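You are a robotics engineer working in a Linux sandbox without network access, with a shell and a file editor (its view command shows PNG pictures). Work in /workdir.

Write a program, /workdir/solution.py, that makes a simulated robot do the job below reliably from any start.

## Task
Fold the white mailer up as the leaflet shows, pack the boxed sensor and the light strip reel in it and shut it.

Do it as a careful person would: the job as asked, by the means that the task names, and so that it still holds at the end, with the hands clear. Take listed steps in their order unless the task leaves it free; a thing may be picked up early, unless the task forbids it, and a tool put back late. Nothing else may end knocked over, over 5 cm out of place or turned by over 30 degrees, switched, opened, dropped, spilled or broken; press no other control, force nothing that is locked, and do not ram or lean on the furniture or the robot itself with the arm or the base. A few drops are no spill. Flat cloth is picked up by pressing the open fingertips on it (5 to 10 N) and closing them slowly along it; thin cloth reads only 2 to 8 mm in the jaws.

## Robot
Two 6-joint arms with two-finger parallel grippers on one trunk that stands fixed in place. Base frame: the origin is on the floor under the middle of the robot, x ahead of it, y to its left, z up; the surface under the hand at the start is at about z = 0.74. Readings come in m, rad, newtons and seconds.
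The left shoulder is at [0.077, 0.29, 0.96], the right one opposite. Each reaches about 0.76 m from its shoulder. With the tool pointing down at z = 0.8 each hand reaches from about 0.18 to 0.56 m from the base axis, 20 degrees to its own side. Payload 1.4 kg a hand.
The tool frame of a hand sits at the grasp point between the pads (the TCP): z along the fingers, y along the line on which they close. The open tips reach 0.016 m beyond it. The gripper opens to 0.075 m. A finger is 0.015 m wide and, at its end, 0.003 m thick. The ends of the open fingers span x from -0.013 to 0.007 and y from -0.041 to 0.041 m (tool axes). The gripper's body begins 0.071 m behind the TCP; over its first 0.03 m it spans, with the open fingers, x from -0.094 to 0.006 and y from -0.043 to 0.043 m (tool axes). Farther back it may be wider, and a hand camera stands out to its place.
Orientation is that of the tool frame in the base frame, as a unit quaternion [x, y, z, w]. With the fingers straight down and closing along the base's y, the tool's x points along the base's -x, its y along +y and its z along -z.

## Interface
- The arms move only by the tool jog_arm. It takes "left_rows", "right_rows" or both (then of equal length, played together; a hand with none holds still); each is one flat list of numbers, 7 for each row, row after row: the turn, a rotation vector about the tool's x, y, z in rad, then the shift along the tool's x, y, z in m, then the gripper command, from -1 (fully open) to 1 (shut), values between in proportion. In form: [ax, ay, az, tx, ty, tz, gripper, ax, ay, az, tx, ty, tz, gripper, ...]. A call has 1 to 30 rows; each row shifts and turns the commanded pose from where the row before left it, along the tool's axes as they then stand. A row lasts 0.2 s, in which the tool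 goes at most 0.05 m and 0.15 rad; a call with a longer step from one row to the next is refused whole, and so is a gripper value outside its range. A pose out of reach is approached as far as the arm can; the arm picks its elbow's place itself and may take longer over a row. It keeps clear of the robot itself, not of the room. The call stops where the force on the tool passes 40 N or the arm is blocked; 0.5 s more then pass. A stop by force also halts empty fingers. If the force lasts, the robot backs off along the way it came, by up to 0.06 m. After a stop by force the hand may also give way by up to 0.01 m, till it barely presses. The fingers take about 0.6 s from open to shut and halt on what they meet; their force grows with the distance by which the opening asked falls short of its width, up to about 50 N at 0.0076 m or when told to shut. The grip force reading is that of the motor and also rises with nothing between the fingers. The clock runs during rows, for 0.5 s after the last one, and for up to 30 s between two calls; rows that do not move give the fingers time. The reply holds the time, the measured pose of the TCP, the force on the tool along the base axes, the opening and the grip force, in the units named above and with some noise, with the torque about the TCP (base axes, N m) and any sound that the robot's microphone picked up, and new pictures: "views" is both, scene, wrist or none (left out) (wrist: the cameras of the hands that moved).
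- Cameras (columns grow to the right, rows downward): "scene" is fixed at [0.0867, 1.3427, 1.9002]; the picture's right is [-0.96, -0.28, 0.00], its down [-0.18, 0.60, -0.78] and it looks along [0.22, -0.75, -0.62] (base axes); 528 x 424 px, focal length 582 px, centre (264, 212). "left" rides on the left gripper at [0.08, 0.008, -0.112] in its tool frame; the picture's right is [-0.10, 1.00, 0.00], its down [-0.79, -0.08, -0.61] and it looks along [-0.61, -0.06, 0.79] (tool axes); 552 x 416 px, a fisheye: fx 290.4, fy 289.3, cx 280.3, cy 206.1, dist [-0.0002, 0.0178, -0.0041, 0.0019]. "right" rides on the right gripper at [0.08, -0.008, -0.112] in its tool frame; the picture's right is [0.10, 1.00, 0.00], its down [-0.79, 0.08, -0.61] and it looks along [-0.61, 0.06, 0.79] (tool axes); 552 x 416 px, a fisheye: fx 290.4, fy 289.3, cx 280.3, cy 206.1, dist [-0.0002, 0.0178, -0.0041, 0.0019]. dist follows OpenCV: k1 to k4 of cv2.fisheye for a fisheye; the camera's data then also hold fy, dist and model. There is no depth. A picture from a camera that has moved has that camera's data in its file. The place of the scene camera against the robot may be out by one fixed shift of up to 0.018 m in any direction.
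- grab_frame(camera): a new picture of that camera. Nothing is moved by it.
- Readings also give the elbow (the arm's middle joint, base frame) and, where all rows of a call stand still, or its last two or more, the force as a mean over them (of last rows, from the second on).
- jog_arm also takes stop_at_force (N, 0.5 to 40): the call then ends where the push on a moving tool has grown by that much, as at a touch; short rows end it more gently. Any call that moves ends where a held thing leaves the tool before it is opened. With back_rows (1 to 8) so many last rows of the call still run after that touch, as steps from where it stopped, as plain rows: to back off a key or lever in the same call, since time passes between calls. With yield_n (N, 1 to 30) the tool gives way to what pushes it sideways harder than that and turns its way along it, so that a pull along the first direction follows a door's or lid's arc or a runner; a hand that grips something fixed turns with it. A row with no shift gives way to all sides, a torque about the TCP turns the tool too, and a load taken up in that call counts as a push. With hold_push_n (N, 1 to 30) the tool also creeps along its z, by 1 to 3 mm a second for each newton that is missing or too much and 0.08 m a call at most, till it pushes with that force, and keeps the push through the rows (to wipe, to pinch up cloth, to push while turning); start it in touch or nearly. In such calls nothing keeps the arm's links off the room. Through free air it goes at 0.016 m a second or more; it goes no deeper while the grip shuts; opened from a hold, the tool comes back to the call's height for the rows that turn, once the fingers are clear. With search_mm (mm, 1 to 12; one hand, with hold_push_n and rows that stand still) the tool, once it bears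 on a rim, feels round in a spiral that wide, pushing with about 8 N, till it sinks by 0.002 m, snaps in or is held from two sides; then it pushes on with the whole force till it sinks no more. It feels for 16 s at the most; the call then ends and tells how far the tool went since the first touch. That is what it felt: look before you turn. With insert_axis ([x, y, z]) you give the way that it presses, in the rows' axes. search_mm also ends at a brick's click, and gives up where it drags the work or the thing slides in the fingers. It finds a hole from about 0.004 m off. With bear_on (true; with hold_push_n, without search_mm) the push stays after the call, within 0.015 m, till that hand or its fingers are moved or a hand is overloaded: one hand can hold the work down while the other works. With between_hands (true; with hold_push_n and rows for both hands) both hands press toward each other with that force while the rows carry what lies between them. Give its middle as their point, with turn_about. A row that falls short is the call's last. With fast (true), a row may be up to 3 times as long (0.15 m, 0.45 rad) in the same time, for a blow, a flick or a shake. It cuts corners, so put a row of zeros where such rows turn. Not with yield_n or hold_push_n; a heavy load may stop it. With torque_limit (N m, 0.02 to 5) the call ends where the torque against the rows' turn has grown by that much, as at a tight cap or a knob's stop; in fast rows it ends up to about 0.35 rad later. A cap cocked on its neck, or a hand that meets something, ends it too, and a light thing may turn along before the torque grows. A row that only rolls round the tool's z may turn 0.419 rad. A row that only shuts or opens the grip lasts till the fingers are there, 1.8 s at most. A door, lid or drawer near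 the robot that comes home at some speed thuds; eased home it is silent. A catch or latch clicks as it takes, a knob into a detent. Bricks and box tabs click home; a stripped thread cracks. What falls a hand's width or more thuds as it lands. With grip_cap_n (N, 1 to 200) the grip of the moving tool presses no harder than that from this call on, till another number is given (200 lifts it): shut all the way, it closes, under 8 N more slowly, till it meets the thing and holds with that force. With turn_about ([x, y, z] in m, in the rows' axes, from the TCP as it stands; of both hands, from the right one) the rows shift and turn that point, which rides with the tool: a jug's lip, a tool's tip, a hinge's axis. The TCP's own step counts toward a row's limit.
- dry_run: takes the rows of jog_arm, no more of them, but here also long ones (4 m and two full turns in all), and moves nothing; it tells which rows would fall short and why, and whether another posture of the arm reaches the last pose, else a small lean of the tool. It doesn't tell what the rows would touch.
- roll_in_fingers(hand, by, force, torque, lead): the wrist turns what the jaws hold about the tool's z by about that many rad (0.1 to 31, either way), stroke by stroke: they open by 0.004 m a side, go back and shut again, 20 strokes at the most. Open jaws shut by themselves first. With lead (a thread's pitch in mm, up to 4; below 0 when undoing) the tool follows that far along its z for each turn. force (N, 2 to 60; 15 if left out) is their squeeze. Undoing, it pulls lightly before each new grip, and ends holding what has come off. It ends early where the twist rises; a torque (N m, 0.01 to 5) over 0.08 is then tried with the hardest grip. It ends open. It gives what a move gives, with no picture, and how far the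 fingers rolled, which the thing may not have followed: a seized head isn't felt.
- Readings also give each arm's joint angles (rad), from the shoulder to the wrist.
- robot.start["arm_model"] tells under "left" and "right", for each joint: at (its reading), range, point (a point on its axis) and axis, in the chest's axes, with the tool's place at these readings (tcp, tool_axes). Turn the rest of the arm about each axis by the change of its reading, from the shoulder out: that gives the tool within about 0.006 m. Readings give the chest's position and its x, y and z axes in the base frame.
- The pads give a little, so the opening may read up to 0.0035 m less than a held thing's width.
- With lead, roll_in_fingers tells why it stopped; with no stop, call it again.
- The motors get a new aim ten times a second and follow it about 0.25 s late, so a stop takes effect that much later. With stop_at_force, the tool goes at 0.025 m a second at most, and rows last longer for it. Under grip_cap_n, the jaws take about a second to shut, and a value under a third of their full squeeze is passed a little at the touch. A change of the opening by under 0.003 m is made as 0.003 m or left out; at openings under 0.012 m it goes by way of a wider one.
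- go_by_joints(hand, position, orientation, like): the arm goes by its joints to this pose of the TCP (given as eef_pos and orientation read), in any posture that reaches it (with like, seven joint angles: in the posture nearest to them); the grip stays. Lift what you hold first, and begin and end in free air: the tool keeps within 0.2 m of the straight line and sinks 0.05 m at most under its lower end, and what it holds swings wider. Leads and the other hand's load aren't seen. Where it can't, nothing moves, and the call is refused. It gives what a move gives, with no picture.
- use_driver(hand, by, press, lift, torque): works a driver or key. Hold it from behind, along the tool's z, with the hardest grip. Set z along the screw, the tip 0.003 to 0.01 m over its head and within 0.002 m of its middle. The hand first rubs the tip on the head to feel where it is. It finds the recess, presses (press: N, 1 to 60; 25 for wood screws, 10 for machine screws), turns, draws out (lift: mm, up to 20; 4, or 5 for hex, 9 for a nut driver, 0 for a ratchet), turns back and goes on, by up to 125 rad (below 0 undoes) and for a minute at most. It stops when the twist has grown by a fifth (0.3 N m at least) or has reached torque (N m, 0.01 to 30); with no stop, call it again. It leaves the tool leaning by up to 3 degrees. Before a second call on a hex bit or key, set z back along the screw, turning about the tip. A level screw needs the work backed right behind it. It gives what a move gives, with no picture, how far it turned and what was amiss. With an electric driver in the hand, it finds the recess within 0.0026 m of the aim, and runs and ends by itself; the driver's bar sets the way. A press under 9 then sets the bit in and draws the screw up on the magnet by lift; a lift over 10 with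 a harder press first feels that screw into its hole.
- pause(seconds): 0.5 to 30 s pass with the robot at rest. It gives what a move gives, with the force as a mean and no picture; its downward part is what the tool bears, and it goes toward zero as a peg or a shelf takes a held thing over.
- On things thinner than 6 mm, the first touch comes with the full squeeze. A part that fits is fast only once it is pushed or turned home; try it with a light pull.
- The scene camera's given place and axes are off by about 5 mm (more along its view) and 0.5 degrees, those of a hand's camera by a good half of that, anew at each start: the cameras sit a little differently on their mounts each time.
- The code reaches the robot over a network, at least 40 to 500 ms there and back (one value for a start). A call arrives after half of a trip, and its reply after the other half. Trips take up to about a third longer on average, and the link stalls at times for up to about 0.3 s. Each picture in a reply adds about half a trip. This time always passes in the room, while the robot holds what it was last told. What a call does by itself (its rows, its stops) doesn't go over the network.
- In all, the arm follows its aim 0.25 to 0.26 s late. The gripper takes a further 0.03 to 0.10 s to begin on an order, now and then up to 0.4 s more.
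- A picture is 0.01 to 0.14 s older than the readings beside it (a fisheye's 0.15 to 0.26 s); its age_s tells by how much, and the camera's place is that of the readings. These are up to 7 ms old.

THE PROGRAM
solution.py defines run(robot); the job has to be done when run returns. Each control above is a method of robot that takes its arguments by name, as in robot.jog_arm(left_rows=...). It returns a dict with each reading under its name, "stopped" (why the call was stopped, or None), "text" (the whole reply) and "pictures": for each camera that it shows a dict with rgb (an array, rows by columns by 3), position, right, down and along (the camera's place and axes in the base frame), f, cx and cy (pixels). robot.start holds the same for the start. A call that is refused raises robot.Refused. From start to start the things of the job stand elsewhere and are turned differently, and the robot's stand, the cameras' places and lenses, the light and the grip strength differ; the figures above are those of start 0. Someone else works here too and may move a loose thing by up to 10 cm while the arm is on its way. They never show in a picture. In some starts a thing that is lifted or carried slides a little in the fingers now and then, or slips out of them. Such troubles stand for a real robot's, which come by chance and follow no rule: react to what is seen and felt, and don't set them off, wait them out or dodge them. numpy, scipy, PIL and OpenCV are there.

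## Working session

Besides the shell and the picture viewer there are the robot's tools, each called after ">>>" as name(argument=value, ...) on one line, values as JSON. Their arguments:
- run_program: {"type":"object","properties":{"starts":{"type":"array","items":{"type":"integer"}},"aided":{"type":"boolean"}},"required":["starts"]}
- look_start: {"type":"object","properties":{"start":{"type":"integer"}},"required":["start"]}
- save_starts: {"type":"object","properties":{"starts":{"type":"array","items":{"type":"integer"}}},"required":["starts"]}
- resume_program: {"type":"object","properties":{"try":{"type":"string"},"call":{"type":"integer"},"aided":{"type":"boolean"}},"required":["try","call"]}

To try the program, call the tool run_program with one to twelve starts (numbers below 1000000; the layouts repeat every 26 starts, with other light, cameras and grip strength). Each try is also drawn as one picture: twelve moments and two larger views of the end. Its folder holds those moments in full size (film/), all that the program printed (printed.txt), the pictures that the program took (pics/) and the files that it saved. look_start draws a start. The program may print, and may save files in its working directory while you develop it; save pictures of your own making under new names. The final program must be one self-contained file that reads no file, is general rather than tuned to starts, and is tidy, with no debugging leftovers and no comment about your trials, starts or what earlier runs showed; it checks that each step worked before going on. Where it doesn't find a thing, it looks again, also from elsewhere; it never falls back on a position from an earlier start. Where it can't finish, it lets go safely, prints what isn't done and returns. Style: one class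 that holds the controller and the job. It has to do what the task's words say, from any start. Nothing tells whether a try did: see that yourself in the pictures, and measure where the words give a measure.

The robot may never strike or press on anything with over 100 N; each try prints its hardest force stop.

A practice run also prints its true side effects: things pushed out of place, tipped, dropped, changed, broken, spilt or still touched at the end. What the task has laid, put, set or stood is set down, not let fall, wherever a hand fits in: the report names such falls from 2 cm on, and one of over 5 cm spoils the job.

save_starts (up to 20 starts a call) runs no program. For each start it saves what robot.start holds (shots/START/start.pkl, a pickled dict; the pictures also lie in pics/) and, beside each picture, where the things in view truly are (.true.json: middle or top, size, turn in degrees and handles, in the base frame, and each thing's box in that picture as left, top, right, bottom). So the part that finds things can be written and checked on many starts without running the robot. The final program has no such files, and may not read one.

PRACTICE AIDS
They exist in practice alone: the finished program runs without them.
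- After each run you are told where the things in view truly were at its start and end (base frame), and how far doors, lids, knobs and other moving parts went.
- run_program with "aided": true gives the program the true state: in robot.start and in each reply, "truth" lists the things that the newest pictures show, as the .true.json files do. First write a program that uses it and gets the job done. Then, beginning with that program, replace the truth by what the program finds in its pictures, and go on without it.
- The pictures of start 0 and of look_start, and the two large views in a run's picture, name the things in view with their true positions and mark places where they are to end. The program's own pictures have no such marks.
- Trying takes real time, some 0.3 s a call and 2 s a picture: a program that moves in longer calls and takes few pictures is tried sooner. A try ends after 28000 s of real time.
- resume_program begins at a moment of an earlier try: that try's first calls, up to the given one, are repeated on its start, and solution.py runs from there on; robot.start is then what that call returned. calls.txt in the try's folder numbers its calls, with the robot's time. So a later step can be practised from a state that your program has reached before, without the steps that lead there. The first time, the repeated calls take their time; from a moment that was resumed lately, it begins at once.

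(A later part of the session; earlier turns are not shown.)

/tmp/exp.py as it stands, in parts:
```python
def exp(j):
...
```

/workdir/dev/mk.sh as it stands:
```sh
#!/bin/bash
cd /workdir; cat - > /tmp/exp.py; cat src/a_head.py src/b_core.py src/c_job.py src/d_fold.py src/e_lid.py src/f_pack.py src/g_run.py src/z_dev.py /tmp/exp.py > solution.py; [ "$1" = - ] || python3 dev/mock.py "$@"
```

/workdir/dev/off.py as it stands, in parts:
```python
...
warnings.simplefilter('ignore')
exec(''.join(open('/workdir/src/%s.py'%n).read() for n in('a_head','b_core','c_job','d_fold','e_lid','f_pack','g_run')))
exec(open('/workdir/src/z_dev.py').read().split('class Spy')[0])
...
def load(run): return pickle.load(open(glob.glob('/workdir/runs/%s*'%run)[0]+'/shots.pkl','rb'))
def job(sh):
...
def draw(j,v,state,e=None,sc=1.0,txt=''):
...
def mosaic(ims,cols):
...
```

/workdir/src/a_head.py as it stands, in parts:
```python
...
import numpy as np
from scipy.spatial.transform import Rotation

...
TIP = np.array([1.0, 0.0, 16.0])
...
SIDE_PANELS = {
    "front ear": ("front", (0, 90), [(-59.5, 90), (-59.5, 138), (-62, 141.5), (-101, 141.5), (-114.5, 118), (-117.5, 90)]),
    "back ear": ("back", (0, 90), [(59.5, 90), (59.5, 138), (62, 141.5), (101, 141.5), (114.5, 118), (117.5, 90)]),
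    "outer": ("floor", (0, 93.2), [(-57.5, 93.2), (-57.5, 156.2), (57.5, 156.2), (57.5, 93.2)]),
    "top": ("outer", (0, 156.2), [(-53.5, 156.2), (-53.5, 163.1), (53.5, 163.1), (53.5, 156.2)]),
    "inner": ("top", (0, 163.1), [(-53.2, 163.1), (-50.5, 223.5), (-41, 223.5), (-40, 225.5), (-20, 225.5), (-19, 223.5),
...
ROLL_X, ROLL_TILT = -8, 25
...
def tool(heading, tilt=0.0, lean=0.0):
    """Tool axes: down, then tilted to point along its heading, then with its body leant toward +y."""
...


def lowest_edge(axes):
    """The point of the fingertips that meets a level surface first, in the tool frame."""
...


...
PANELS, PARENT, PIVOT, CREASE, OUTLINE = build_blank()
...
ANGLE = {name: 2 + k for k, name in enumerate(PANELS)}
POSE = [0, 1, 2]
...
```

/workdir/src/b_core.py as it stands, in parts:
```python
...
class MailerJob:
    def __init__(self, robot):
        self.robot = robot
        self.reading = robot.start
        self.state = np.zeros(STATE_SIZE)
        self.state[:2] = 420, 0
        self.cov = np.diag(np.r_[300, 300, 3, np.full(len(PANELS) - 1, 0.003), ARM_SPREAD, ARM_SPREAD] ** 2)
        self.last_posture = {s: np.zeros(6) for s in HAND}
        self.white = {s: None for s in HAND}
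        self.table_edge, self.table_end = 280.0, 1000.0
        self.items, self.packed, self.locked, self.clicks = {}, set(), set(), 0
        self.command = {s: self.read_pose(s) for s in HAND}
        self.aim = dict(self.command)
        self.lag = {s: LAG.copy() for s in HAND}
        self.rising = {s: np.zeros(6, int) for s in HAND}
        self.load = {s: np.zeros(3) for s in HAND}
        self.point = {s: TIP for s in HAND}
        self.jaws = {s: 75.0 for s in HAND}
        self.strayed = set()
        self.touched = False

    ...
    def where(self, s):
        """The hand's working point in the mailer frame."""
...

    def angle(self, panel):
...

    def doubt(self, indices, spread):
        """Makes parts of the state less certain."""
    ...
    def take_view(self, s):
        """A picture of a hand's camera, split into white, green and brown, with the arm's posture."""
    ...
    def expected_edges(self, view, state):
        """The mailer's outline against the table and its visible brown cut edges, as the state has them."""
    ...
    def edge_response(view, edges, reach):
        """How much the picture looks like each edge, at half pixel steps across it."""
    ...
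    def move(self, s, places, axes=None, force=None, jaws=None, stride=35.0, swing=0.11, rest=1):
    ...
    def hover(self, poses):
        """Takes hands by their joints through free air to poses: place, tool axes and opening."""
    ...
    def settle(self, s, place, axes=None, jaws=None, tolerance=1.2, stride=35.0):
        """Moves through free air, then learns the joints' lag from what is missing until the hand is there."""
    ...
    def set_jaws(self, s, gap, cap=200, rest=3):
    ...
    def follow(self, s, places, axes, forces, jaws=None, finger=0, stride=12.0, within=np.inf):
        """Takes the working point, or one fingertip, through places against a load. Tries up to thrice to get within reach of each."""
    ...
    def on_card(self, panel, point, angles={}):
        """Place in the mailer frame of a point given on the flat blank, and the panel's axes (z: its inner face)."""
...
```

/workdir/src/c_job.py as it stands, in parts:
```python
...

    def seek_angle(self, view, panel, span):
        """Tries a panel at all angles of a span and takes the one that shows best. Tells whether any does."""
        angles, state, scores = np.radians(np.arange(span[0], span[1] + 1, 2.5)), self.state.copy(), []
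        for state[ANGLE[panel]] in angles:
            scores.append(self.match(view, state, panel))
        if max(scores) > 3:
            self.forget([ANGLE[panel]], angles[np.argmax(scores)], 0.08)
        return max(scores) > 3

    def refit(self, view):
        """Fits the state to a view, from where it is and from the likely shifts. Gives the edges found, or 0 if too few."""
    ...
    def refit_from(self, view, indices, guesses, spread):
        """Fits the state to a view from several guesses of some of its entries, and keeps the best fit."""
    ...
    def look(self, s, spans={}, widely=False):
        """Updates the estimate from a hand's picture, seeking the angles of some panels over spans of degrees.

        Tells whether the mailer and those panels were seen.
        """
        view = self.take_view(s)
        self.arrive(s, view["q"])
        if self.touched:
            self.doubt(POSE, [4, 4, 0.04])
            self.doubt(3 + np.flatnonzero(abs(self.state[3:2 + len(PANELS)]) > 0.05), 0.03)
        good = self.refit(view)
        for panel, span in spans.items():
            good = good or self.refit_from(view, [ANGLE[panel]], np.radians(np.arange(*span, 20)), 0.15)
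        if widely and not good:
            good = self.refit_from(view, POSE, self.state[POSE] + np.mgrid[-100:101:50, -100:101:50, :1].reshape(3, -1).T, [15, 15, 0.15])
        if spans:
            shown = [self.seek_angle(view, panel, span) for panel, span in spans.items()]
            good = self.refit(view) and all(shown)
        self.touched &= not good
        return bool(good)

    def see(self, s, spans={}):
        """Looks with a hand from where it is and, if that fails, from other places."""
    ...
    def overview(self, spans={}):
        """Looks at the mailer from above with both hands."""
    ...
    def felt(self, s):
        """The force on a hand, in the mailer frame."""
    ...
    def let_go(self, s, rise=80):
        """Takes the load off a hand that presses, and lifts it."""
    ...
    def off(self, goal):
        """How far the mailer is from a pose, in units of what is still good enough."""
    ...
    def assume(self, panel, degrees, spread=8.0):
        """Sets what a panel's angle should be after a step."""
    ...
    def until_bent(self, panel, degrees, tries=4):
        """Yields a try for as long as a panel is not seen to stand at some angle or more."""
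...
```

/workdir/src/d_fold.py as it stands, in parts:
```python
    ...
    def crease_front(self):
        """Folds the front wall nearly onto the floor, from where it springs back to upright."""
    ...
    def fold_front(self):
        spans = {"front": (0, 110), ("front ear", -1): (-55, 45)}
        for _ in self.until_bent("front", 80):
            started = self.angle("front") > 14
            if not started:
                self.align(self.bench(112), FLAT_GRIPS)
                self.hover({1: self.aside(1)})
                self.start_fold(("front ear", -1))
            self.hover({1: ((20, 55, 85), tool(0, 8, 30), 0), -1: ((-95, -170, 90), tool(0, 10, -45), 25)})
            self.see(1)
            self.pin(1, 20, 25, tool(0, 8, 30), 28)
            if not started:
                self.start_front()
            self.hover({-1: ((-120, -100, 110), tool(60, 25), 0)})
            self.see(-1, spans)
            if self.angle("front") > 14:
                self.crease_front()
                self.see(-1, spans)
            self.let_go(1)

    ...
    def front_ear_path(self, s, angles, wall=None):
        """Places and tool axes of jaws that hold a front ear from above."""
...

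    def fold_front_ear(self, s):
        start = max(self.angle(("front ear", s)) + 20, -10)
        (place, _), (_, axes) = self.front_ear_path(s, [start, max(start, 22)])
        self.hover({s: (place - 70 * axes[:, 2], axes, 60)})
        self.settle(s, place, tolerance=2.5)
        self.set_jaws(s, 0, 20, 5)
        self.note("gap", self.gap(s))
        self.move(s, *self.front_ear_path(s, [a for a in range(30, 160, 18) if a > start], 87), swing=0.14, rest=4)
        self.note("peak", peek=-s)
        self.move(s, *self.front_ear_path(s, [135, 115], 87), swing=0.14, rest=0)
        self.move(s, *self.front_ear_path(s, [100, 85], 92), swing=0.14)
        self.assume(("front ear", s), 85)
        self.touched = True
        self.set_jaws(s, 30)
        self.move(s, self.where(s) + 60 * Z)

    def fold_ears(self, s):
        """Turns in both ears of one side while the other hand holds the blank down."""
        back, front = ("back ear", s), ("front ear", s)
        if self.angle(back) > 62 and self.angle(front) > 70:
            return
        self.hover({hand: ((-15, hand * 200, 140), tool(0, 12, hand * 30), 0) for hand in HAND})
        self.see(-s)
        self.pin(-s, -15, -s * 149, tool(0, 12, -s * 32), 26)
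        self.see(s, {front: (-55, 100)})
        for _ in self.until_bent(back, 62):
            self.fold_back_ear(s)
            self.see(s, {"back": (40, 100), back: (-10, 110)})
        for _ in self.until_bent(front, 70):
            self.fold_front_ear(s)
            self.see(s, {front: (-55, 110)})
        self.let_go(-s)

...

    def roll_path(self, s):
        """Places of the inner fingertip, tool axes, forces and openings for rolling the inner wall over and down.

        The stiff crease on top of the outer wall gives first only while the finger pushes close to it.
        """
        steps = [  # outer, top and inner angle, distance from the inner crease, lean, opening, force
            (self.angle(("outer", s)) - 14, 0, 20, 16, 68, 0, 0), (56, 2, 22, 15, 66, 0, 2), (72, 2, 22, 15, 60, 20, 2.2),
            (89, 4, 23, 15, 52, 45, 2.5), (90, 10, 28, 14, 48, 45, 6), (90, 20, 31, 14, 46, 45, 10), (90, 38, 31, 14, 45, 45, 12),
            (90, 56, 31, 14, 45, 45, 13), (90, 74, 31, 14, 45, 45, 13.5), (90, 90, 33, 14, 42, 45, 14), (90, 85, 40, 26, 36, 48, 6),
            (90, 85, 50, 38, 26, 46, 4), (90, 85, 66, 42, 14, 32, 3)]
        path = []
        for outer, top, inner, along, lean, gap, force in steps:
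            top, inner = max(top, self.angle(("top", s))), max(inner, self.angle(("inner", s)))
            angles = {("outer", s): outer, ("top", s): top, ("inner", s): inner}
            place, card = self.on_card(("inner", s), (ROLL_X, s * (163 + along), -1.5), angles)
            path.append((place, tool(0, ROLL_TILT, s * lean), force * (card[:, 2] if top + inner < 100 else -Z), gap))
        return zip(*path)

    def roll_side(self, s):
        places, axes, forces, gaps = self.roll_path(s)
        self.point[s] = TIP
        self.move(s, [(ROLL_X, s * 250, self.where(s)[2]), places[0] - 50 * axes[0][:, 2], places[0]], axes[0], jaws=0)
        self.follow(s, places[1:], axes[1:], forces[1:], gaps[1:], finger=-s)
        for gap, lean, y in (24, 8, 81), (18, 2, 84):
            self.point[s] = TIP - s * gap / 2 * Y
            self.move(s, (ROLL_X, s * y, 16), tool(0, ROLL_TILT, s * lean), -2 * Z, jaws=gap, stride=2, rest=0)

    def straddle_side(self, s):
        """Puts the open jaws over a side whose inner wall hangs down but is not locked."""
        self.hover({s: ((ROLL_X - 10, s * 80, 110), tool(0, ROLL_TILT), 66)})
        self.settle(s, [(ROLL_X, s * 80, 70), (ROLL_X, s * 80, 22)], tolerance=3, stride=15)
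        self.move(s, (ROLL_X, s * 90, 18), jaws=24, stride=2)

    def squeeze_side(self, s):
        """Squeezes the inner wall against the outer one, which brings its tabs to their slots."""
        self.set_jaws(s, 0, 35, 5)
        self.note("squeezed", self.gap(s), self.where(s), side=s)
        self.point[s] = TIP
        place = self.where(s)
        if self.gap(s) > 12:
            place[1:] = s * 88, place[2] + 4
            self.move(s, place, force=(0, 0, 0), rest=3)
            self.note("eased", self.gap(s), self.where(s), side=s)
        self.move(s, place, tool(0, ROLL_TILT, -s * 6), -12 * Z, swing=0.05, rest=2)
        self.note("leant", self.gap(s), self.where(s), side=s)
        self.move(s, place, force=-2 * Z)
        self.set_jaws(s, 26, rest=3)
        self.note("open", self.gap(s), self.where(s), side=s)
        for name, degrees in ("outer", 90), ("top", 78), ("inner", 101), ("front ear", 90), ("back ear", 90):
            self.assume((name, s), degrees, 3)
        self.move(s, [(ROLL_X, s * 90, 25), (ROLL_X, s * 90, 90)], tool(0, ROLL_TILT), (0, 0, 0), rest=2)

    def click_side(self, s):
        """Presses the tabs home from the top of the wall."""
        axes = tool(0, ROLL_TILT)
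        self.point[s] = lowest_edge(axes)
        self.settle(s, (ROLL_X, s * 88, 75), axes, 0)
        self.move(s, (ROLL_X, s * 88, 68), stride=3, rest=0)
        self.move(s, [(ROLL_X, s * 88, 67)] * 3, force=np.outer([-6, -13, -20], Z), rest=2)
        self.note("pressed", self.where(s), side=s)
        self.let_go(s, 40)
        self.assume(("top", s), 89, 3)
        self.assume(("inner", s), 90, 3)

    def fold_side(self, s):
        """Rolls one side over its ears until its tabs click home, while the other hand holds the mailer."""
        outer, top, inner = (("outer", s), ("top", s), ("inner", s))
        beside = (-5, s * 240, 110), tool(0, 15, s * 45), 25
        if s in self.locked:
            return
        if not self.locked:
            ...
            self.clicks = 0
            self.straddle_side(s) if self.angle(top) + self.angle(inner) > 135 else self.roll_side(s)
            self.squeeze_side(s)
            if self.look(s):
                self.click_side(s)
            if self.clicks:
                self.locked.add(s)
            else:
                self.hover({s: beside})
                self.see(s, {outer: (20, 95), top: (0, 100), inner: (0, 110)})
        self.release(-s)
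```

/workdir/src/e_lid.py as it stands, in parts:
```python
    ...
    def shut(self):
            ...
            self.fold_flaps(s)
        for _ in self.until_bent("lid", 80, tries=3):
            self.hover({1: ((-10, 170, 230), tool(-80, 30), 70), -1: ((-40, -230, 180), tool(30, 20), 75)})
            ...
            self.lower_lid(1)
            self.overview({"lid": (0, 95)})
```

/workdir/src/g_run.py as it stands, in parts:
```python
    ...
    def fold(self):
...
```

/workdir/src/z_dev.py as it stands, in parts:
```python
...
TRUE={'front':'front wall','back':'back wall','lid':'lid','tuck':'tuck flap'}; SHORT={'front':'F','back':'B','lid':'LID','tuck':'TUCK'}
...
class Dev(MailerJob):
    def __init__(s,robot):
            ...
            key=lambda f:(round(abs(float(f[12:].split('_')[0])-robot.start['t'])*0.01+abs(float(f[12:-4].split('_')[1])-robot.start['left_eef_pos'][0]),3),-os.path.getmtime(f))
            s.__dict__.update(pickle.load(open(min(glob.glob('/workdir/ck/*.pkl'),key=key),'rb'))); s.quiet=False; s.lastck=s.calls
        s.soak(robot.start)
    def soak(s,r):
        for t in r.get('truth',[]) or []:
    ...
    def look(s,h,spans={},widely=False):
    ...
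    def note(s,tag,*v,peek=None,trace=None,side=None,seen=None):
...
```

View /tmp/m.png

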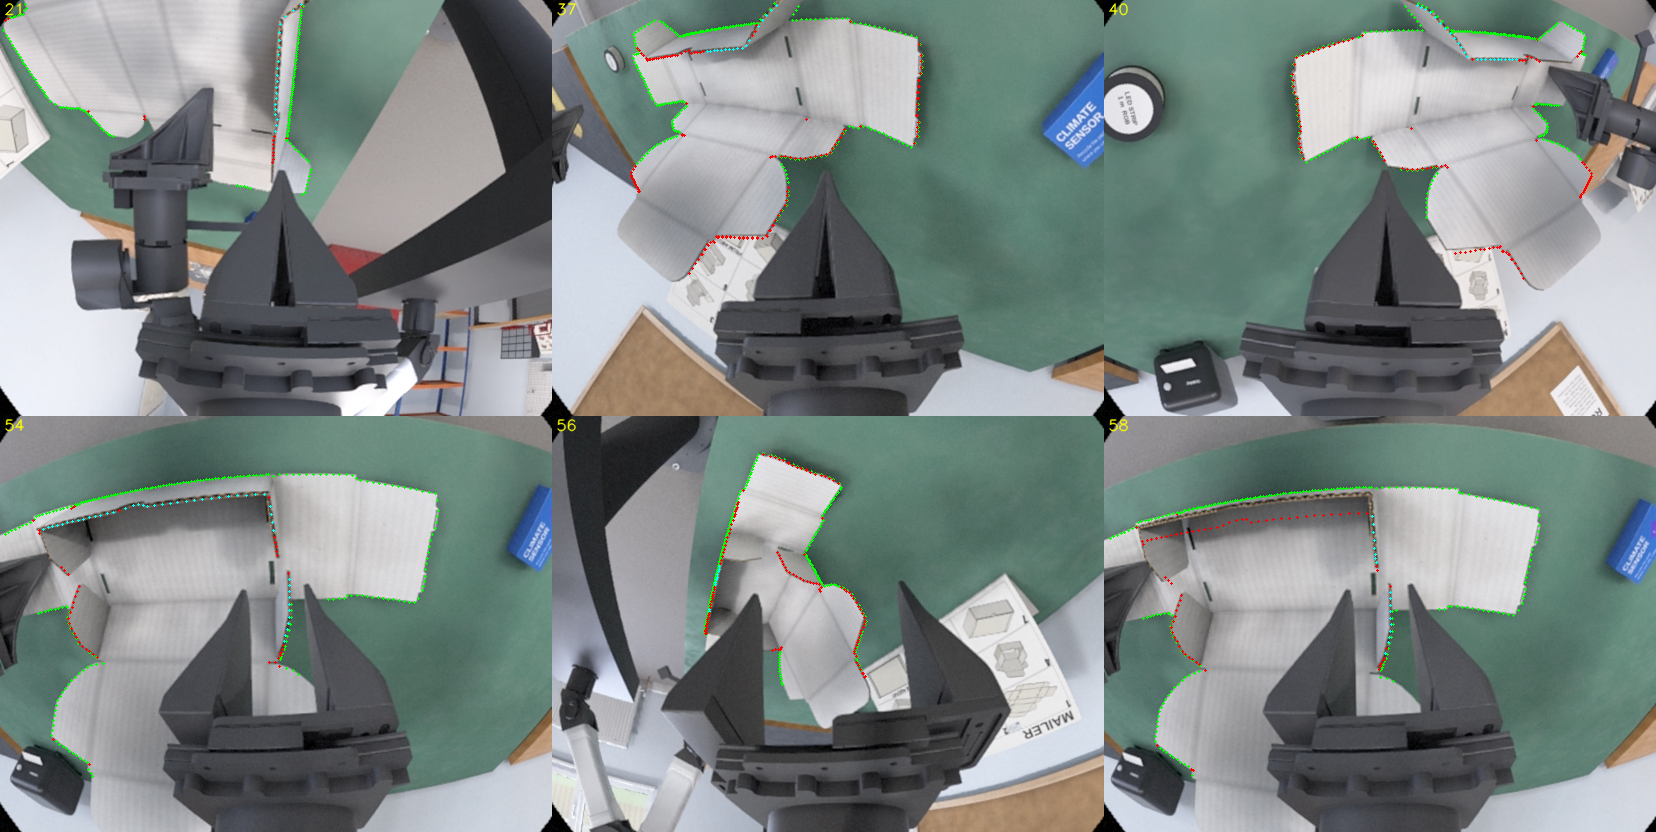

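```bash
cd /workdir; cat > dev/ed.py <<'E'
def sub(f,a,b,n=1):
    p='/workdir/src/%s.py'%f; t=open(p).read()
    assert t.count(a)>=1,('missing',a[:60]); assert n!=1 or t.count(a)==1,('many',a[:60])
    open(p,'w').write(t.replace(a,b))
def fn(f,name,new):
    """replace a whole method"""
    import re
    p='/workdir/src/%s.py'%f; t=open(p).read()
    m=re.search(r'^    def %s\(.*?(?=^    def |^    @|^    # ---|^def |\Z)'%name,t,re.S|re.M); assert m,name
    end=m.end()==len(t)
    new=new.strip('\n')+('\n' if end else '\n\n') if new.strip() else ''
    open(p,'w').write(t[:m.start()]+new+t[m.end():])
E
python3 - <<'E'
exec(open('/workdir/dev/ed.py').read())
fn('b_core','match','''
    def match(self, view, state):
        """Evidence for a state: the edges that show, less some for those that don't."""
        edges = self.expected_edges(view, state)
        if not len(edges["rim"]):
            return 0.0
        return float((np.clip(self.edge_response(view, edges, 3)[1].max(1) / 0.5, 0, 1) - 0.4).sum())
''')
sub('b_core','''        self.items, self.packed, self.locked, self.clicks = {}, set(), set(), 0
''','''        self.items, self.packed, self.locked, self.clicks = {}, set(), set(), 0
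        self.loose = {ANGLE[panel] for panel in PANELS[1:]}
''')
fn('c_job','seek_angle','''
    def seek_angle(self, view, panel, span):
        """Tries a panel at all angles of a span and takes the one that shows best. Tells whether the view bears on it."""
        angles, state, scores = np.arange(span[0], span[1] + 1, 2.5), self.state.copy(), []
        for state[ANGLE[panel]] in np.radians(angles):
            scores.append(self.match(view, state))
        expected = 3 * np.exp(-((angles - self.angle(panel)) / 15) ** 2)
        self.assume(panel, angles[np.argmax(scores + expected)], 4.5)
        return np.ptp(scores) > 4
''')
sub('c_job','''self.doubt(3 + np.flatnonzero(abs(self.state[3:2 + len(PANELS)]) > 0.05), 0.03)''','''bent = [k for k in self.loose if abs(self.state[k]) > 0.05]
            self.doubt(bent, 0.03)''')
fn('d_fold','fold_front_ear','''
    def fold_front_ear(self, s):
        """The rear finger gets behind a front ear and sweeps it into the jaws, which turn it in."""
        start = max(self.angle(("front ear", s)), 22)
        (behind, place), (_, axes) = self.front_ear_path(s, [self.angle(("front ear", s)) - 24, start])
        behind -= s * 30 * axes[:, 1]
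        self.hover({s: (behind - 70 * axes[:, 2], axes, 60)})
        self.settle(s, behind, tolerance=2.5)
        self.move(s, place, jaws=12, stride=8, rest=0)
        self.set_jaws(s, 0, 20, 4)
        self.note("gap", self.gap(s))
        self.touched = True
        if self.gap(s) > 0.4:
            self.move(s, *self.front_ear_path(s, [a for a in range(30, 160, 18) if a > start], 87), swing=0.14, rest=4)
            self.note("peak", peek=-s)
            self.move(s, *self.front_ear_path(s, [135, 115], 87), swing=0.14, rest=0)
            self.move(s, *self.front_ear_path(s, [100, 85], 92), swing=0.14)
            self.assume(("front ear", s), 85)
        self.set_jaws(s, 30)
        self.move(s, self.where(s) + 60 * Z)
''')
sub('d_fold','self.see(s, {front: (-55, 110)})','self.see(s, {"front": (65, 105), front: (-55, 110)})')
fn('d_fold','roll_path','''
    def roll_path(self, s, steps):
        """Places of the inner fingertip on the inner wall, tool axes, forces and openings.

        A step holds the outer, top and inner angle, the distance from the inner crease, the tool's lean, the force, and
        the opening. With no opening given, the other finger holds the outer wall upright.
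        """
        path = []
        for outer, top, inner, along, lean, force, gap in steps:
            angles = {("outer", s): outer, ("top", s): top, ("inner", s): inner}
            place, card = self.on_card(("inner", s), (ROLL_X, s * (163 + along), -1.5), angles)
            push = force * (-Z if gap is None else card[:, 2])
            gap = (96 - s * place[1]) / np.cos(np.radians(lean)) if gap is None else gap
            path.append((place, tool(0, ROLL_TILT, s * lean), push, gap))
        return zip(*path)
''')
fn('d_fold','roll_side','''
    def roll_side(self, s):
        """Raises the outer wall, bends its top over, and sweeps the inner wall down.

        The stiff crease on top gives only while the finger pushes close to it. For the sweep the finger slides far out,
        since dragging the inner wall downward would jam its tabs on the floor.
        """
        raising = [(self.angle(("outer", s)) - 14, 0, 20, 16, 68, 0, 0), (56, 2, 22, 15, 66, 2, 0), (72, 2, 22, 15, 60, 2.2, 20),
                   (89, 4, 23, 15, 52, 2.5, 45)]
        bending = [(90, top, inner, 14, 45, force, 45) for top, inner, force in
                   ((10, 28, 6), (20, 31, 10), (38, 33, 12), (62, 35, 13), (90, 35, 13))]
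        sweeping = [(90, *step, None) for step in ((60, 26, 18, 38, 2), (60, 26, 34, 26, 1.5), (60, 28, 49, 18, 1.5), (68, 45, 49, 15, 3),
                                                   (74, 62, 49, 11, 3), (78, 76, 49, 5, 2), (78, 88, 48, -3, 0))]
        places, axes, forces, gaps = self.roll_path(s, raising + bending)
        self.point[s] = TIP
        self.move(s, [(ROLL_X, s * 250, self.where(s)[2]), places[0] - 50 * axes[0][:, 2], places[0]], axes[0], jaws=0)
        self.follow(s, places[1:], axes[1:], forces[1:], gaps[1:], finger=-s)
        self.follow(s, *self.roll_path(s, sweeping), finger=-s, within=4)
''')
fn('d_fold','straddle_side','')
fn('d_fold','squeeze_side','''
    def squeeze_side(self, s):
        """Squeezes the inner wall against the outer one, rocking it until its tabs are at their slots, and lets go."""
        self.point[s] = TIP
        place = np.array([ROLL_X, s * 89, self.where(s)[2]])
        self.set_jaws(s, 0, 35, 5)
        self.note("squeezed", self.gap(s), self.where(s), side=s)
        for lean in -8, 8, -8, 8, -8:
            if self.gap(s) < 11:
                break
            self.move(s, place, tool(0, ROLL_TILT, s * lean), (0, 0, 0), swing=0.05, rest=2)
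            self.note("rocked", self.gap(s), self.where(s), side=s)
        self.move(s, place, tool(0, ROLL_TILT, -s * 6), -12 * Z, swing=0.05, rest=2)
        self.note("leant", self.gap(s), self.where(s), side=s)
        self.move(s, place, force=-2 * Z)
        self.set_jaws(s, 26, rest=3)
        self.note("open", self.gap(s), self.where(s), side=s)
        self.move(s, [(ROLL_X, s * 90, 25), (ROLL_X, s * 90, 110)], tool(0, ROLL_TILT), (0, 0, 0), rest=2)

    def side_closed(self, s):
        """Looks whether a side that was rolled stands closed or has sprung open."""
        for ear in "front ear", "back ear":
            self.assume((ear, s), 88, 3)
        self.doubt(POSE, [4, 4, 0.04])
        shapes = np.radians([(90, 82, 98), (52, 58, 48), (50, 28, 68)])
        self.refit_from(self.take_view(s), [ANGLE[name, s] for name in ("outer", "top", "inner")], shapes, 0.07)
        self.see(s)
        return self.angle(("outer", s)) > 80
''')
fn('d_fold','click_side','''
    def click_side(self, s):
        """Presses the tabs home from the top of the wall."""
        axes = tool(0, ROLL_TILT)
        self.point[s] = lowest_edge(axes)
        self.settle(s, (ROLL_X, s * 88, 75), axes, 0)
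        self.move(s, (ROLL_X, s * 88, 68), stride=3, rest=0)
        self.move(s, [(ROLL_X, s * 88, 67)] * 3, force=np.outer([-6, -13, -20], Z), rest=2)
        self.note("pressed", self.where(s), side=s)
        self.let_go(s, 45)

    def lock(self, s):
        """Notes that a side is locked, so that its panels and the walls at its ears move no more."""
        self.locked.add(s)
        for panel in "front", "back", *((name, s) for name in SIDE_PANELS if name != "wing"):
            self.assume(panel, 89.7, 0.3)
            self.loose.discard(ANGLE[panel])
''')
sub('d_fold','''            self.straddle_side(s) if self.angle(top) + self.angle(inner) > 135 else self.roll_side(s)
            self.squeeze_side(s)
            if self.look(s):
                self.click_side(s)
            if self.clicks:
                self.locked.add(s)
            else:
                self.hover({s: beside})
                self.see(s, {outer: (20, 95), top: (0, 100), inner: (0, 110)})
''','''            self.roll_side(s)
            self.squeeze_side(s)
            if self.side_closed(s):
                self.click_side(s)
            if self.clicks and self.side_closed(s):
                self.lock(s)
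            else:
                self.hover({s: beside})
''')
sub('d_fold','''outer, top, inner = (("outer", s), ("top", s), ("inner", s))''','''outer, inner = ("outer", s), ("inner", s)''')
sub('z_dev',"s.quiet=False; s.lastck=s.calls\n","s.quiet=False; s.lastck=s.calls\n            for h in list(s.locked): s.lock(h)\n")
E
cat > /tmp/a.py <<'E'
exec(open('/workdir/dev/off.py').read())
for run in '081_start0','081_start3':
  S=load(run); out=[]
  for i,sh in enumerate(S):
    if not sh.get('spans') or (run[-1]=='0' and i>71): continue
    j,s,v=job(sh); 
    if run[-1]=='3' and i>68: j.lock(1); j.lock(-1)
    t=time.time(); ok=j.look(s,sh['spans'])
    out.append('%d%s '%(i,'' if ok else 'FAIL')+','.join('%s %d/%d'%(SHORT[p],round(j.angle(p)),round(sh['truth'][TRUE[p]]['now'])) for p in sh['spans']))
  print(' | '.join(out),time.time()-t)
E
python3 /tmp/a.py
```

```text
16 Rfe 24/23 | 19 F 30/29,Rfe 25/24 | 21 F 94/93,Rfe -43/-42 | 22 F 92/93,Rfe -42/-42 | 27 Ri 21/19 | 30 Li 20/18 | 33 Lw 17/17 | 37 B 80/80,Lw 8/7 | 38 B 80/80,Lw 8/7 | 40 Rfe -42/-42 | 42 B 64/64,Rbe 87/86 | 44 Rfe -42/-42 | 46 Rfe 89/87 | 48 Lfe -42/-42 | 50 B 62/62,Lbe 78/78 | 52 Lfe -40/-39 | 54 Lfe 87/86 | 55 Lfe -3/86 | 56 Lfe 1/86 | 58 Lfe 89/88 | 59 Lfe 90/88 | 60 Lfe 87/88 | 66 Ro 41/41 | 71 Lo 41/40 0.3061864376068115
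16 Rfe 16/16 | 19 F 29/29,Rfe 22/22 | 21 F 92/91,Rfe -36/-40 | 22 F 91/91,Rfe -41/-40 | 27 Ri 20/18 | 30 Li 22/22 | 33 Lw 8/8 | 36 Lw 24/25 | 40 B 80/78,Lw 9/8 | 41 B 80/78,Lw 9/8 | 43 Rfe -41/-40 | 45 B 68/67,Rbe 77/76 | 47 Rfe 89/88 | 49 Lfe -41/-40 | 51 B 62/63,Lbe 81/81 | 53 Lfe 89/88 | 54 Lfe 90/88 | 55 Lfe 90/88 | 61 Ro 41/41 | 66 Lo 40/39 | 81 LID 0/0 | 83 LID -6/-8,TUCK 65/58 | 84 LID -6/-8,TUCK 58/58 | 85 Lw 7/6 | 89 LID 1/0,Lw 90/97 | 91 LID 0/0 | 92 Rw 0/0 | 96 LID 1/1,Rw 100/97 | 105 LID 82/91 | 106 LID 82/91 0.319838285446167
```

```bash
cd /workdir; python3 - <<'E'
exec(open('/workdir/dev/ed.py').read())
fn('b_core','match','''
    def match(self, view, state):
        """Evidence for a state: the edges that show, less some for those that don't. Edges that coincide count once."""
        edges = self.expected_edges(view, state)
        if not len(edges["rim"]):
            return 0.0
        crowd = np.exp(-cdist(edges["pixel"], edges["pixel"], "sqeuclidean") / 12).sum(1)
        return float(((np.clip(self.edge_response(view, edges, 3)[1].max(1) / 0.5, 0, 1) - 0.4) / crowd).sum())
''')
sub('a_head','from scipy.spatial.transform','from scipy.spatial.distance import cdist\nfrom scipy.spatial.transform')
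E
python3 /tmp/a.py; cat > /tmp/b.py <<'E'
exec(open('/workdir/dev/off.py').read())
S=load('081_start3'); ims=[]
for i in (105,106,89):
    sh=S[i]; j,s,v=job(sh); j.lock(1); j.lock(-1); ok=j.look(s,sh.get('spans',{})); e=j.seen
    print(i,ok,e['found'].sum(),len(e['found']),[round(j.angle(p)) for p in ('lid','tuck',('wing',1),('wing',-1))])
    ims.append(draw(j,v,j.state,e,2.0,str(i))[:640,250:900])
mosaic(ims,3)
E
python3 /tmp/b.py
```

```text
16 Rfe 24/23 | 19 F 30/29,Rfe 25/24 | 21FAIL F 94/93,Rfe -43/-42 | 22 F 92/93,Rfe -42/-42 | 27 Ri 21/19 | 30 Li 20/18 | 33 Lw 17/17 | 37 B 80/80,Lw 8/7 | 38 B 80/80,Lw 8/7 | 40 Rfe -42/-42 | 42 B 64/64,Rbe 87/86 | 44 Rfe -42/-42 | 46 Rfe 89/87 | 48 Lfe -42/-42 | 50 B 62/62,Lbe 78/78 | 52 Lfe -40/-39 | 54 Lfe 87/86 | 55 Lfe 88/86 | 56 Lfe 87/86 | 58 Lfe 89/88 | 59 Lfe 90/88 | 60 Lfe 90/88 | 66 Ro 41/41 | 71 Lo 41/40 0.4205193519592285
16 Rfe 14/16 | 19 F 29/29,Rfe 22/22 | 21FAIL F 92/91,Rfe -41/-40 | 22 F 91/91,Rfe -41/-40 | 27 Ri 20/18 | 30 Li 22/22 | 33 Lw 8/8 | 36 Lw 24/25 | 40 B 79/78,Lw 9/8 | 41 B 80/78,Lw 9/8 | 43 Rfe -41/-40 | 45 B 68/67,Rbe 77/76 | 47 Rfe 89/88 | 49 Lfe -41/-40 | 51 B 62/63,Lbe 81/81 | 53 Lfe 89/88 | 54 Lfe 90/88 | 55 Lfe 90/88 | 61 Ro 41/41 | 66 Lo 40/39 | 81 LID 0/0 | 83 LID -6/-8,TUCK 68/58 | 84 LID -6/-8,TUCK 58/58 | 85 Lw 7/6 | 89 LID 1/0,Lw 90/97 | 91 LID 0/0 | 92 Rw 0/0 | 96 LID 1/1,Rw 100/97 | 105 LID 92/91 | 106 LID 82/91 0.4612281322479248
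105 True 278 345 [92, 90, 99, 101]
106 True 302 399 [82, 87, 98, 101]
89 True 196 236 [1, 58, 90, 0]
```

View /tmp/m.png

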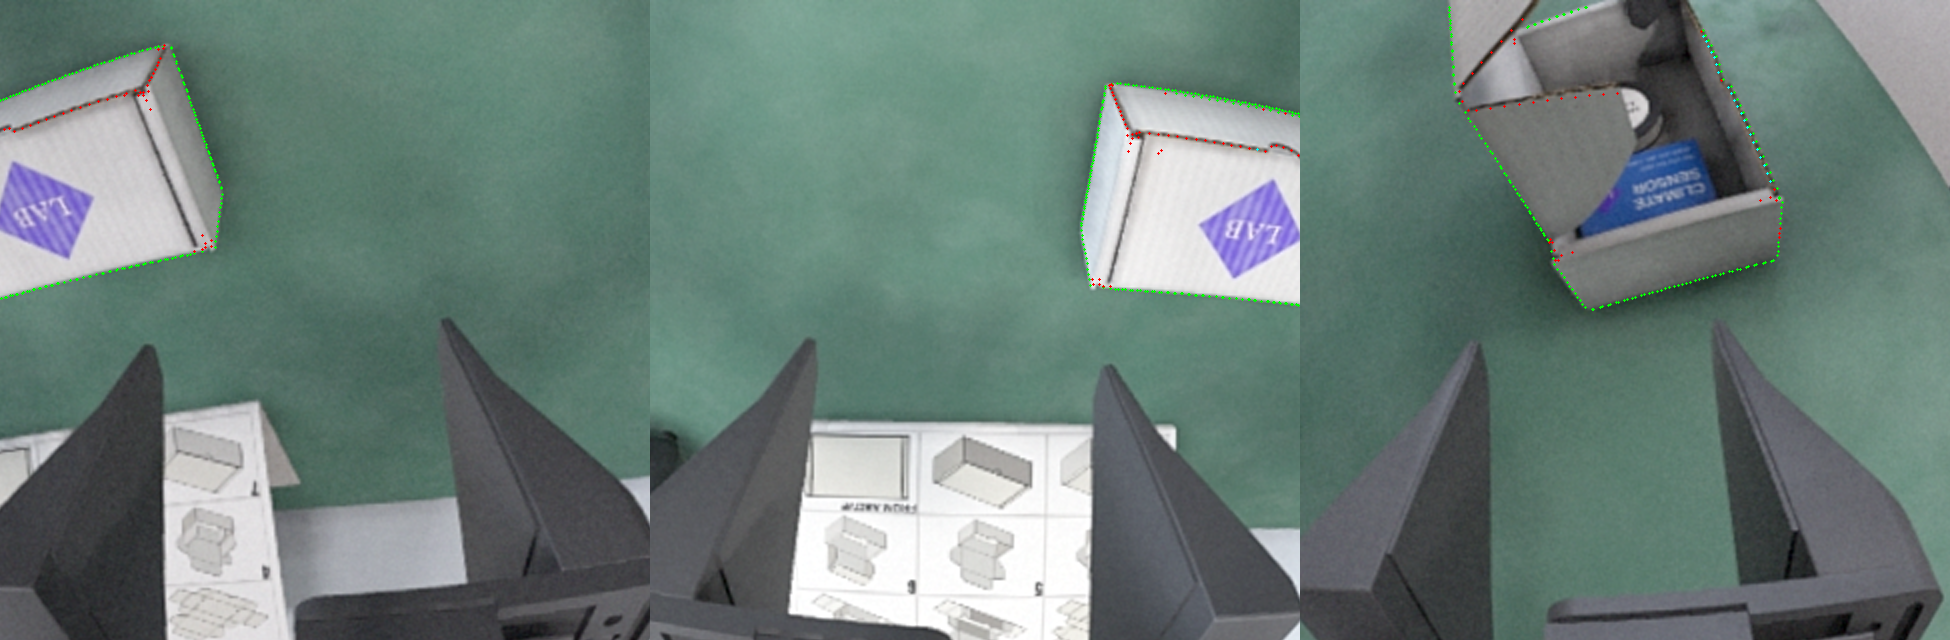

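```bash
cd /workdir; python3 - <<'E'
exec(open('/workdir/dev/ed.py').read())
sub('d_fold','''        spans = {"front": (0, 110), ("front ear", -1): (-55, 45)}
''','')
sub('d_fold','''            self.see(-1, spans)
            if self.angle("front") > 14:
                self.crease_front()
                self.see(-1, spans)
''','''            self.see(-1, {"front": (0, 110), ("front ear", -1): (-55, 45)})
            if self.angle("front") > 14:
                self.crease_front()
                self.see(-1, {"front": (0, 110)})
''')
sub('e_lid','''            self.overview({"lid": (0, 95)})''','''            self.hover({1: ((-20, 170, 150), tool(-75, 55), 75)})
            self.see(1, {"lid": (-10, 92)})''')
sub('e_lid','self.until_bent("lid", 80, tries=3)','self.until_bent("lid", 85, tries=3)')
E
dev/mk.sh ck795.2 <<'E'
def exp(j):
    j.peeks=False
    old=j.roll_side
    def roll(s):
        j.trace=3; old(s); j.trace=0
        j.note('rolled',j.where(s),j.felt(s),side=s)
    j.roll_side=roll
    j.fold()
E
```

```text
== fold_front t=0 [404.   1.] 
== fold_back t=0 [404.   1.] 
== fold_ears(-1) t=0 [404.   1.] 
== fold_ears(1) t=0 [404.   1.] 
== fold_side(-1) t=0 [404.   1.] 
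== fold_side(1) t=0 [404.   1.] 
fold_side:1383 l TUCK=1
mock t=4Traceback (most recent call last):
  File "/workdir/dev/mock.py", line 76, in <module>
    j=Dev(r); r.j=j; j.reading=r.sync(); G['exp'](j)
                                         ~~~~~~~~^^^
  File "solution.py", line 1871, in exp
    j.fold()
    ~~~~~~^^
  File "solution.py", line 1749, in fold
    self.fold_side(s)
    ~~~~~~~~~~~~~~^^^
  File "solution.py", line 1853, in f
    return getattr(MailerJob,n)(s,*a)
           ~~~~~~~~~~~~~~~~~~~~^^^^^^
  File "solution.py", line 1384, in fold_side
    self.hold_by_wall(-s, -12, 35, 32, self.bench(62)) if -s in self.locked else self.hold_by_ear(-s)
    ~~~~~~~~~~~~~~~~~^^^^^^^^^^^^^^^^^^^^^^^^^^^^^^^^^
  File "solution.py", line 1258, in hold_by_wall
    self.hover({s: (place + [-15, s * 10, 70], axes, 36)})
    ~~~~~~~~~~^^^^^^^^^^^^^^^^^^^^^^^^^^^^^^^^^^^^^^^^^^^^
  File "solution.py", line 634, in hover
    self.resync(s)
    ~~~~~~~~~~~^^^
  File "solution.py", line 622, in resync
    self.reading = self.robot.go_by_joints(hand=HAND[s], position=(tcp / 1000).tolist(),
                   ~~~~~~~~~~~~~~~~~~~~~~~^^^^^^^^^^^^^^^^^^^^^^^^^^^^^^^^^^^^^^^^^^^^^^
                                           orientation=Rotation.from_matrix(axes).as_quat().tolist())
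                                           ^^^^^^^^^^^^^^^^^^^^^^^^^^^^^^^^^^^^^^^^^^^^^^^^^^^^^^^^^^
  File "solution.py", line 1784, in f
    o=getattr(s.r,n)(**k); s.j.calls+=1; s.j.soak(o)
      ~~~~~~~^^^^^^^
AttributeError: 'Robot' object has no attribute 'go_by_joints'
```

>>> resume_program(try="081_start0", call=434, aided=true)

```text
start 0: the program ran to its end; ended at 922 s after 95 calls; force stops 0; side effects: none; picture: runs/083_start0/film.png
truly, at the start (base frame, m): white mailer middle [0.457, 0.024, 0.741], turned -88.0 degrees; boxed sensor middle [0.363, 0.357, 0.749], turned 161.0 degrees; white mailer inside top [0.461, 0.024, 0.743], turned -88.0 degrees; light strip reel middle [0.363, -0.216, 0.748], turned 54.0 degrees; white mailer left front ear middle [0.366, 0.135, 0.741], turned to -0.0 degrees (shut 90.0, open 0.0); white mailer front wall middle [0.369, 0.02, 0.741], turned to 0.0 degrees (shut 90.0, open 0.0); white mailer left outer wall middle [0.452, 0.148, 0.741], turned to -0.0 degrees (shut 90.0, open 0.0); white mailer left wall top middle [0.451, 0.183, 0.741], turned to 0.0 degrees (shut 90.0, open 0.0); white mailer left inner wall middle [0.449, 0.218, 0.741], turned to 0.0 degrees (shut 90.0, open 0.0); white mailer left back ear middle [0.539, 0.142, 0.741], turned to 0.0 degrees (shut 90.0, open 0.0); white mailer right front ear middle [0.375, -0.095, 0.741], turned to -0.0 degrees (shut 90.0, open 0.0); white mailer back wall middle [0.545, 0.027, 0.741], turned to -0.0 degrees (shut 90.0, open 0.0); white mailer right outer wall middle [0.462, -0.101, 0.741], turned to -0.0 degrees (shut 90.0, open 0.0); white mailer right wall top middle [0.463, -0.136, 0.741], turned to 0.0 degrees (shut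 90.0, open 0.0); white mailer left lid wing middle [0.628, 0.136, 0.741], turned to 0.0 degrees (shut 90.0, open 0.0); white mailer right back ear middle [0.548, -0.088, 0.741], turned to 0.0 degrees (shut 90.0, open 0.0)
truly, at the end (base frame, m): white mailer middle [0.432, 0.006, 0.741], turned -90.0 degrees; boxed sensor middle [0.363, 0.357, 0.749], turned 161.0 degrees; white mailer inside top [0.436, 0.006, 0.743], turned -90.0 degrees; light strip reel middle [0.371, -0.361, 0.748], turned -6.0 degrees; white mailer left wall top middle [0.432, 0.097, 0.805], turned to 85.4 degrees (shut 90.0, open 0.0); white mailer right wall top middle [0.433, -0.084, 0.805], turned to 83.9 degrees (shut 90.0, open 0.0); white mailer left lid wing middle [0.487, 0.112, 0.86], turned to 6.9 degrees (shut 90.0, open 0.0); white mailer left front ear middle [0.4, 0.096, 0.772], turned to 89.5 degrees (shut 90.0, open 0.0); white mailer right lid wing middle [0.491, -0.098, 0.86], turned to 0.0 degrees (shut 90.0, open 0.0); white mailer left inner wall middle [0.432, 0.093, 0.774], turned to 95.0 degrees (shut 90.0, open 0.0); white mailer left outer wall middle [0.431, 0.1, 0.773], turned to 89.6 degrees (shut 90.0, open 0.0); white mailer right front ear middle [0.401, -0.084, 0.772], turned to 89.5 degrees (shut 90.0, open 0.0); white mailer right inner wall middle [0.433, -0.08, 0.774], turned to 95.4 degrees (shut 90.0, open 0.0); white mailer right outer wall middle [0.433, -0.087, 0.773], turned to 89.6 degrees (shut 90.0, open 0.0); white mailer lid middle [0.49, 0.007, 0.859], turned to 0.2 degrees (shut 90.0, open 0.0); white mailer front wall middle [0.375, 0.006, 0.773], turned to 89.2 degrees (shut 90.0, open 0.0)
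truly, parts that move: white mailer left front ear turns from 90 (shut) to 0 (open) degrees: -0 at the start, -0 to 90.1 on the way, 89.5 at the end; white mailer front wall turns from 90 (shut) to 0 (open) degrees: 0 at the start, 0 to 89.2 on the way, 89.2 at the end; white mailer left outer wall turns from 90 (shut) to 0 (open) degrees: -0 at the start, -0 to 90.4 on the way, 89.6 at the end; white mailer left wall top turns from 90 (shut) to 0 (open) degrees: 0 at the start, 0 to 99.4 on the way, 85.4 at the end; white mailer left inner wall turns from 90 (shut) to 0 (open) degrees: 0 at the start, 0 to 114 on the way, 95 at the end; white mailer left back ear turns from 90 (shut) to 0 (open) degrees: 0 at the start, 0 to 90.1 on the way, 89.5 at the end; white mailer right front ear turns from 90 (shut) to 0 (open) degrees: -0 at the start, -0 to 90 on the way, 89.5 at the end; white mailer back wall turns from 90 (shut) to 0 (open) degrees: -0 at the start, -0 to 87.7 on the way, 87.7 at the end
== fold_front
== fold_back
== fold_ears(-1)
== fold_ears(1)
== fold_side(-1)
== fold_side(1)
  #0 Rlook F=88 B=88 Li=18 Lw=7(2)! Rfe=90 Ro=90 Rt=85 Ri=94 | 403 0 -4.9 d [13  5] -0.1
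   gap 8.8
  #1 Llook Rbe=90 Rt=85(90)! Ri=95(90)! | 411 -2 0.9 d [13  6] 0.1
   land 0.63 [1.3 1.  9.7]
   hover [ -4.  234.9   1.1] [ 1.7  0.1 -1.4]
   peak
  #2 Llook Ri=95(90)! | 412 -5 0.9 d [14  7] 0.1
   follow [ -8.  136.2  74. ] [ 0.5  3.2 -5.1] [ 0.  -2.   0.3] [61.4  1.3 18. ]
   follow [ -8.  114.5  83. ] [ 2.7  1.7 -3.1] [-0.  -1.4 -0.9] [75.4  1.4 18.5]
   follow [-8.  88.8 85.4] [4.3 0.6 0. ] [ 0.5 -1.7 -2.5] [90.4  6.8 26.4]
   follow [-8.  84.6 83.2] [4.1 1.4 1.1] [ 1.2 -4.5 -5.4] [90.4 14.2 36.3]
   follow [-8.  81.  80.9] [5.  1.4 6.2] [ 1.5 -5.9 -9.5] [90.4 40.9 40.8]
   follow [-8.  76.3 75.9] [ 4.9 -5.6 17.2] [  1.3  -2.  -11.5] [87.  88.2 39.3]
   follow [-8.  73.1 67.5] [  3.5 -10.5  12.4] [ 0.2  4.9 -9.5] [88.5 98.2 38.4]
   follow [-8.  74.1 57.8] [ 2.  -8.6  4.7] [ 0.3  9.3 -6.3] [88.5 98.2 38.6]
   follow [-8.  69.5 70.7] [ 1.7 -4.6  3.8] [ 0.  0. -2.] [82.8 79.8 26.5]
   follow [-8.  69.5 70.7] [ 1.9 -4.8  3.6] [ 0.2 -0.9 -2.1] [83.  79.7 26.5]
   follow [-8.  69.5 70.7] [ 1.9 -4.2  3.5] [ 0.6 -1.9 -2.3] [83.3 79.4 26.5]
   follow [-8.  53.5 71.8] [2.7 1.7 2.7] [ 0.8 -2.7 -2. ] [89.8 70.2 24.7]
   follow [-8.  38.4 71.2] [1.2 1.4 2.4] [ 0.7 -1.9 -1. ] [90.2 69.1 23.9]
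   follow [-8.  41.2 49.4] [0.4 0.5 0.6] [ 0.4 -1.2 -1.5] [90.2 85.  28.5]
   follow [-8.  51.5 32.3] [-1.1  1.3 -3.1] [ 0.3 -1.  -1.3] [90.2 98.8 34.3]
   follow [-8.  63.7 22.6] [-1.5  1.8 -4.8] [ 0.6 -1.3 -1.1] [90.3 99.1 51.1]
   follow [-8.  73.4 19.8] [-2.9  2.6 -4.9] [ 1.  -1.5 -0.6] [90.3 96.5 63.5]
   rolled [-5.1 70.8 24.8] [-3.   4.2  3.5] [90.3 96.5 63.5]
   squeezed 20.7 [-4.8 83.2 25.7] [90.4 83.6 81.3]
   rocked 11.3 [-4.8 89.2 29.1] [ 90.4  71.6 108.5]
   rocked 10.1 [-6.7 92.3 26.7] [ 90.1  65.7 114. ]
   leant 10.4 [-9.4 92.9 23.4] [ 90.4  76.7 103.6]
   !! 512 ["left hand out of reach, approached as far as the arm can: row 1 (row 1: the arm can't take that pose from this posture; short by 0.0 m and 0.052 rad)"]
   open 26.3 [-6.3 92.6 28.5] [ 89.7  76.3 102.8]
  #4 Llook Lfe=90 Lbe=90 Lo=90 Lt=77(82)! Li=102 Rt=85(90)! Ri=96(90)! | 415 -2 1.5 d [11  7] 0.5
   !! 521 ['heard: click, click']
   pressed [-18.3  92.8  57.7] [90.4 85.4 95. ]
  #6 Llook Lt=85 Li=95 Rt=85(90)! Ri=96(90)! | 415 -2 1.0 d [12  7] 1.0
```

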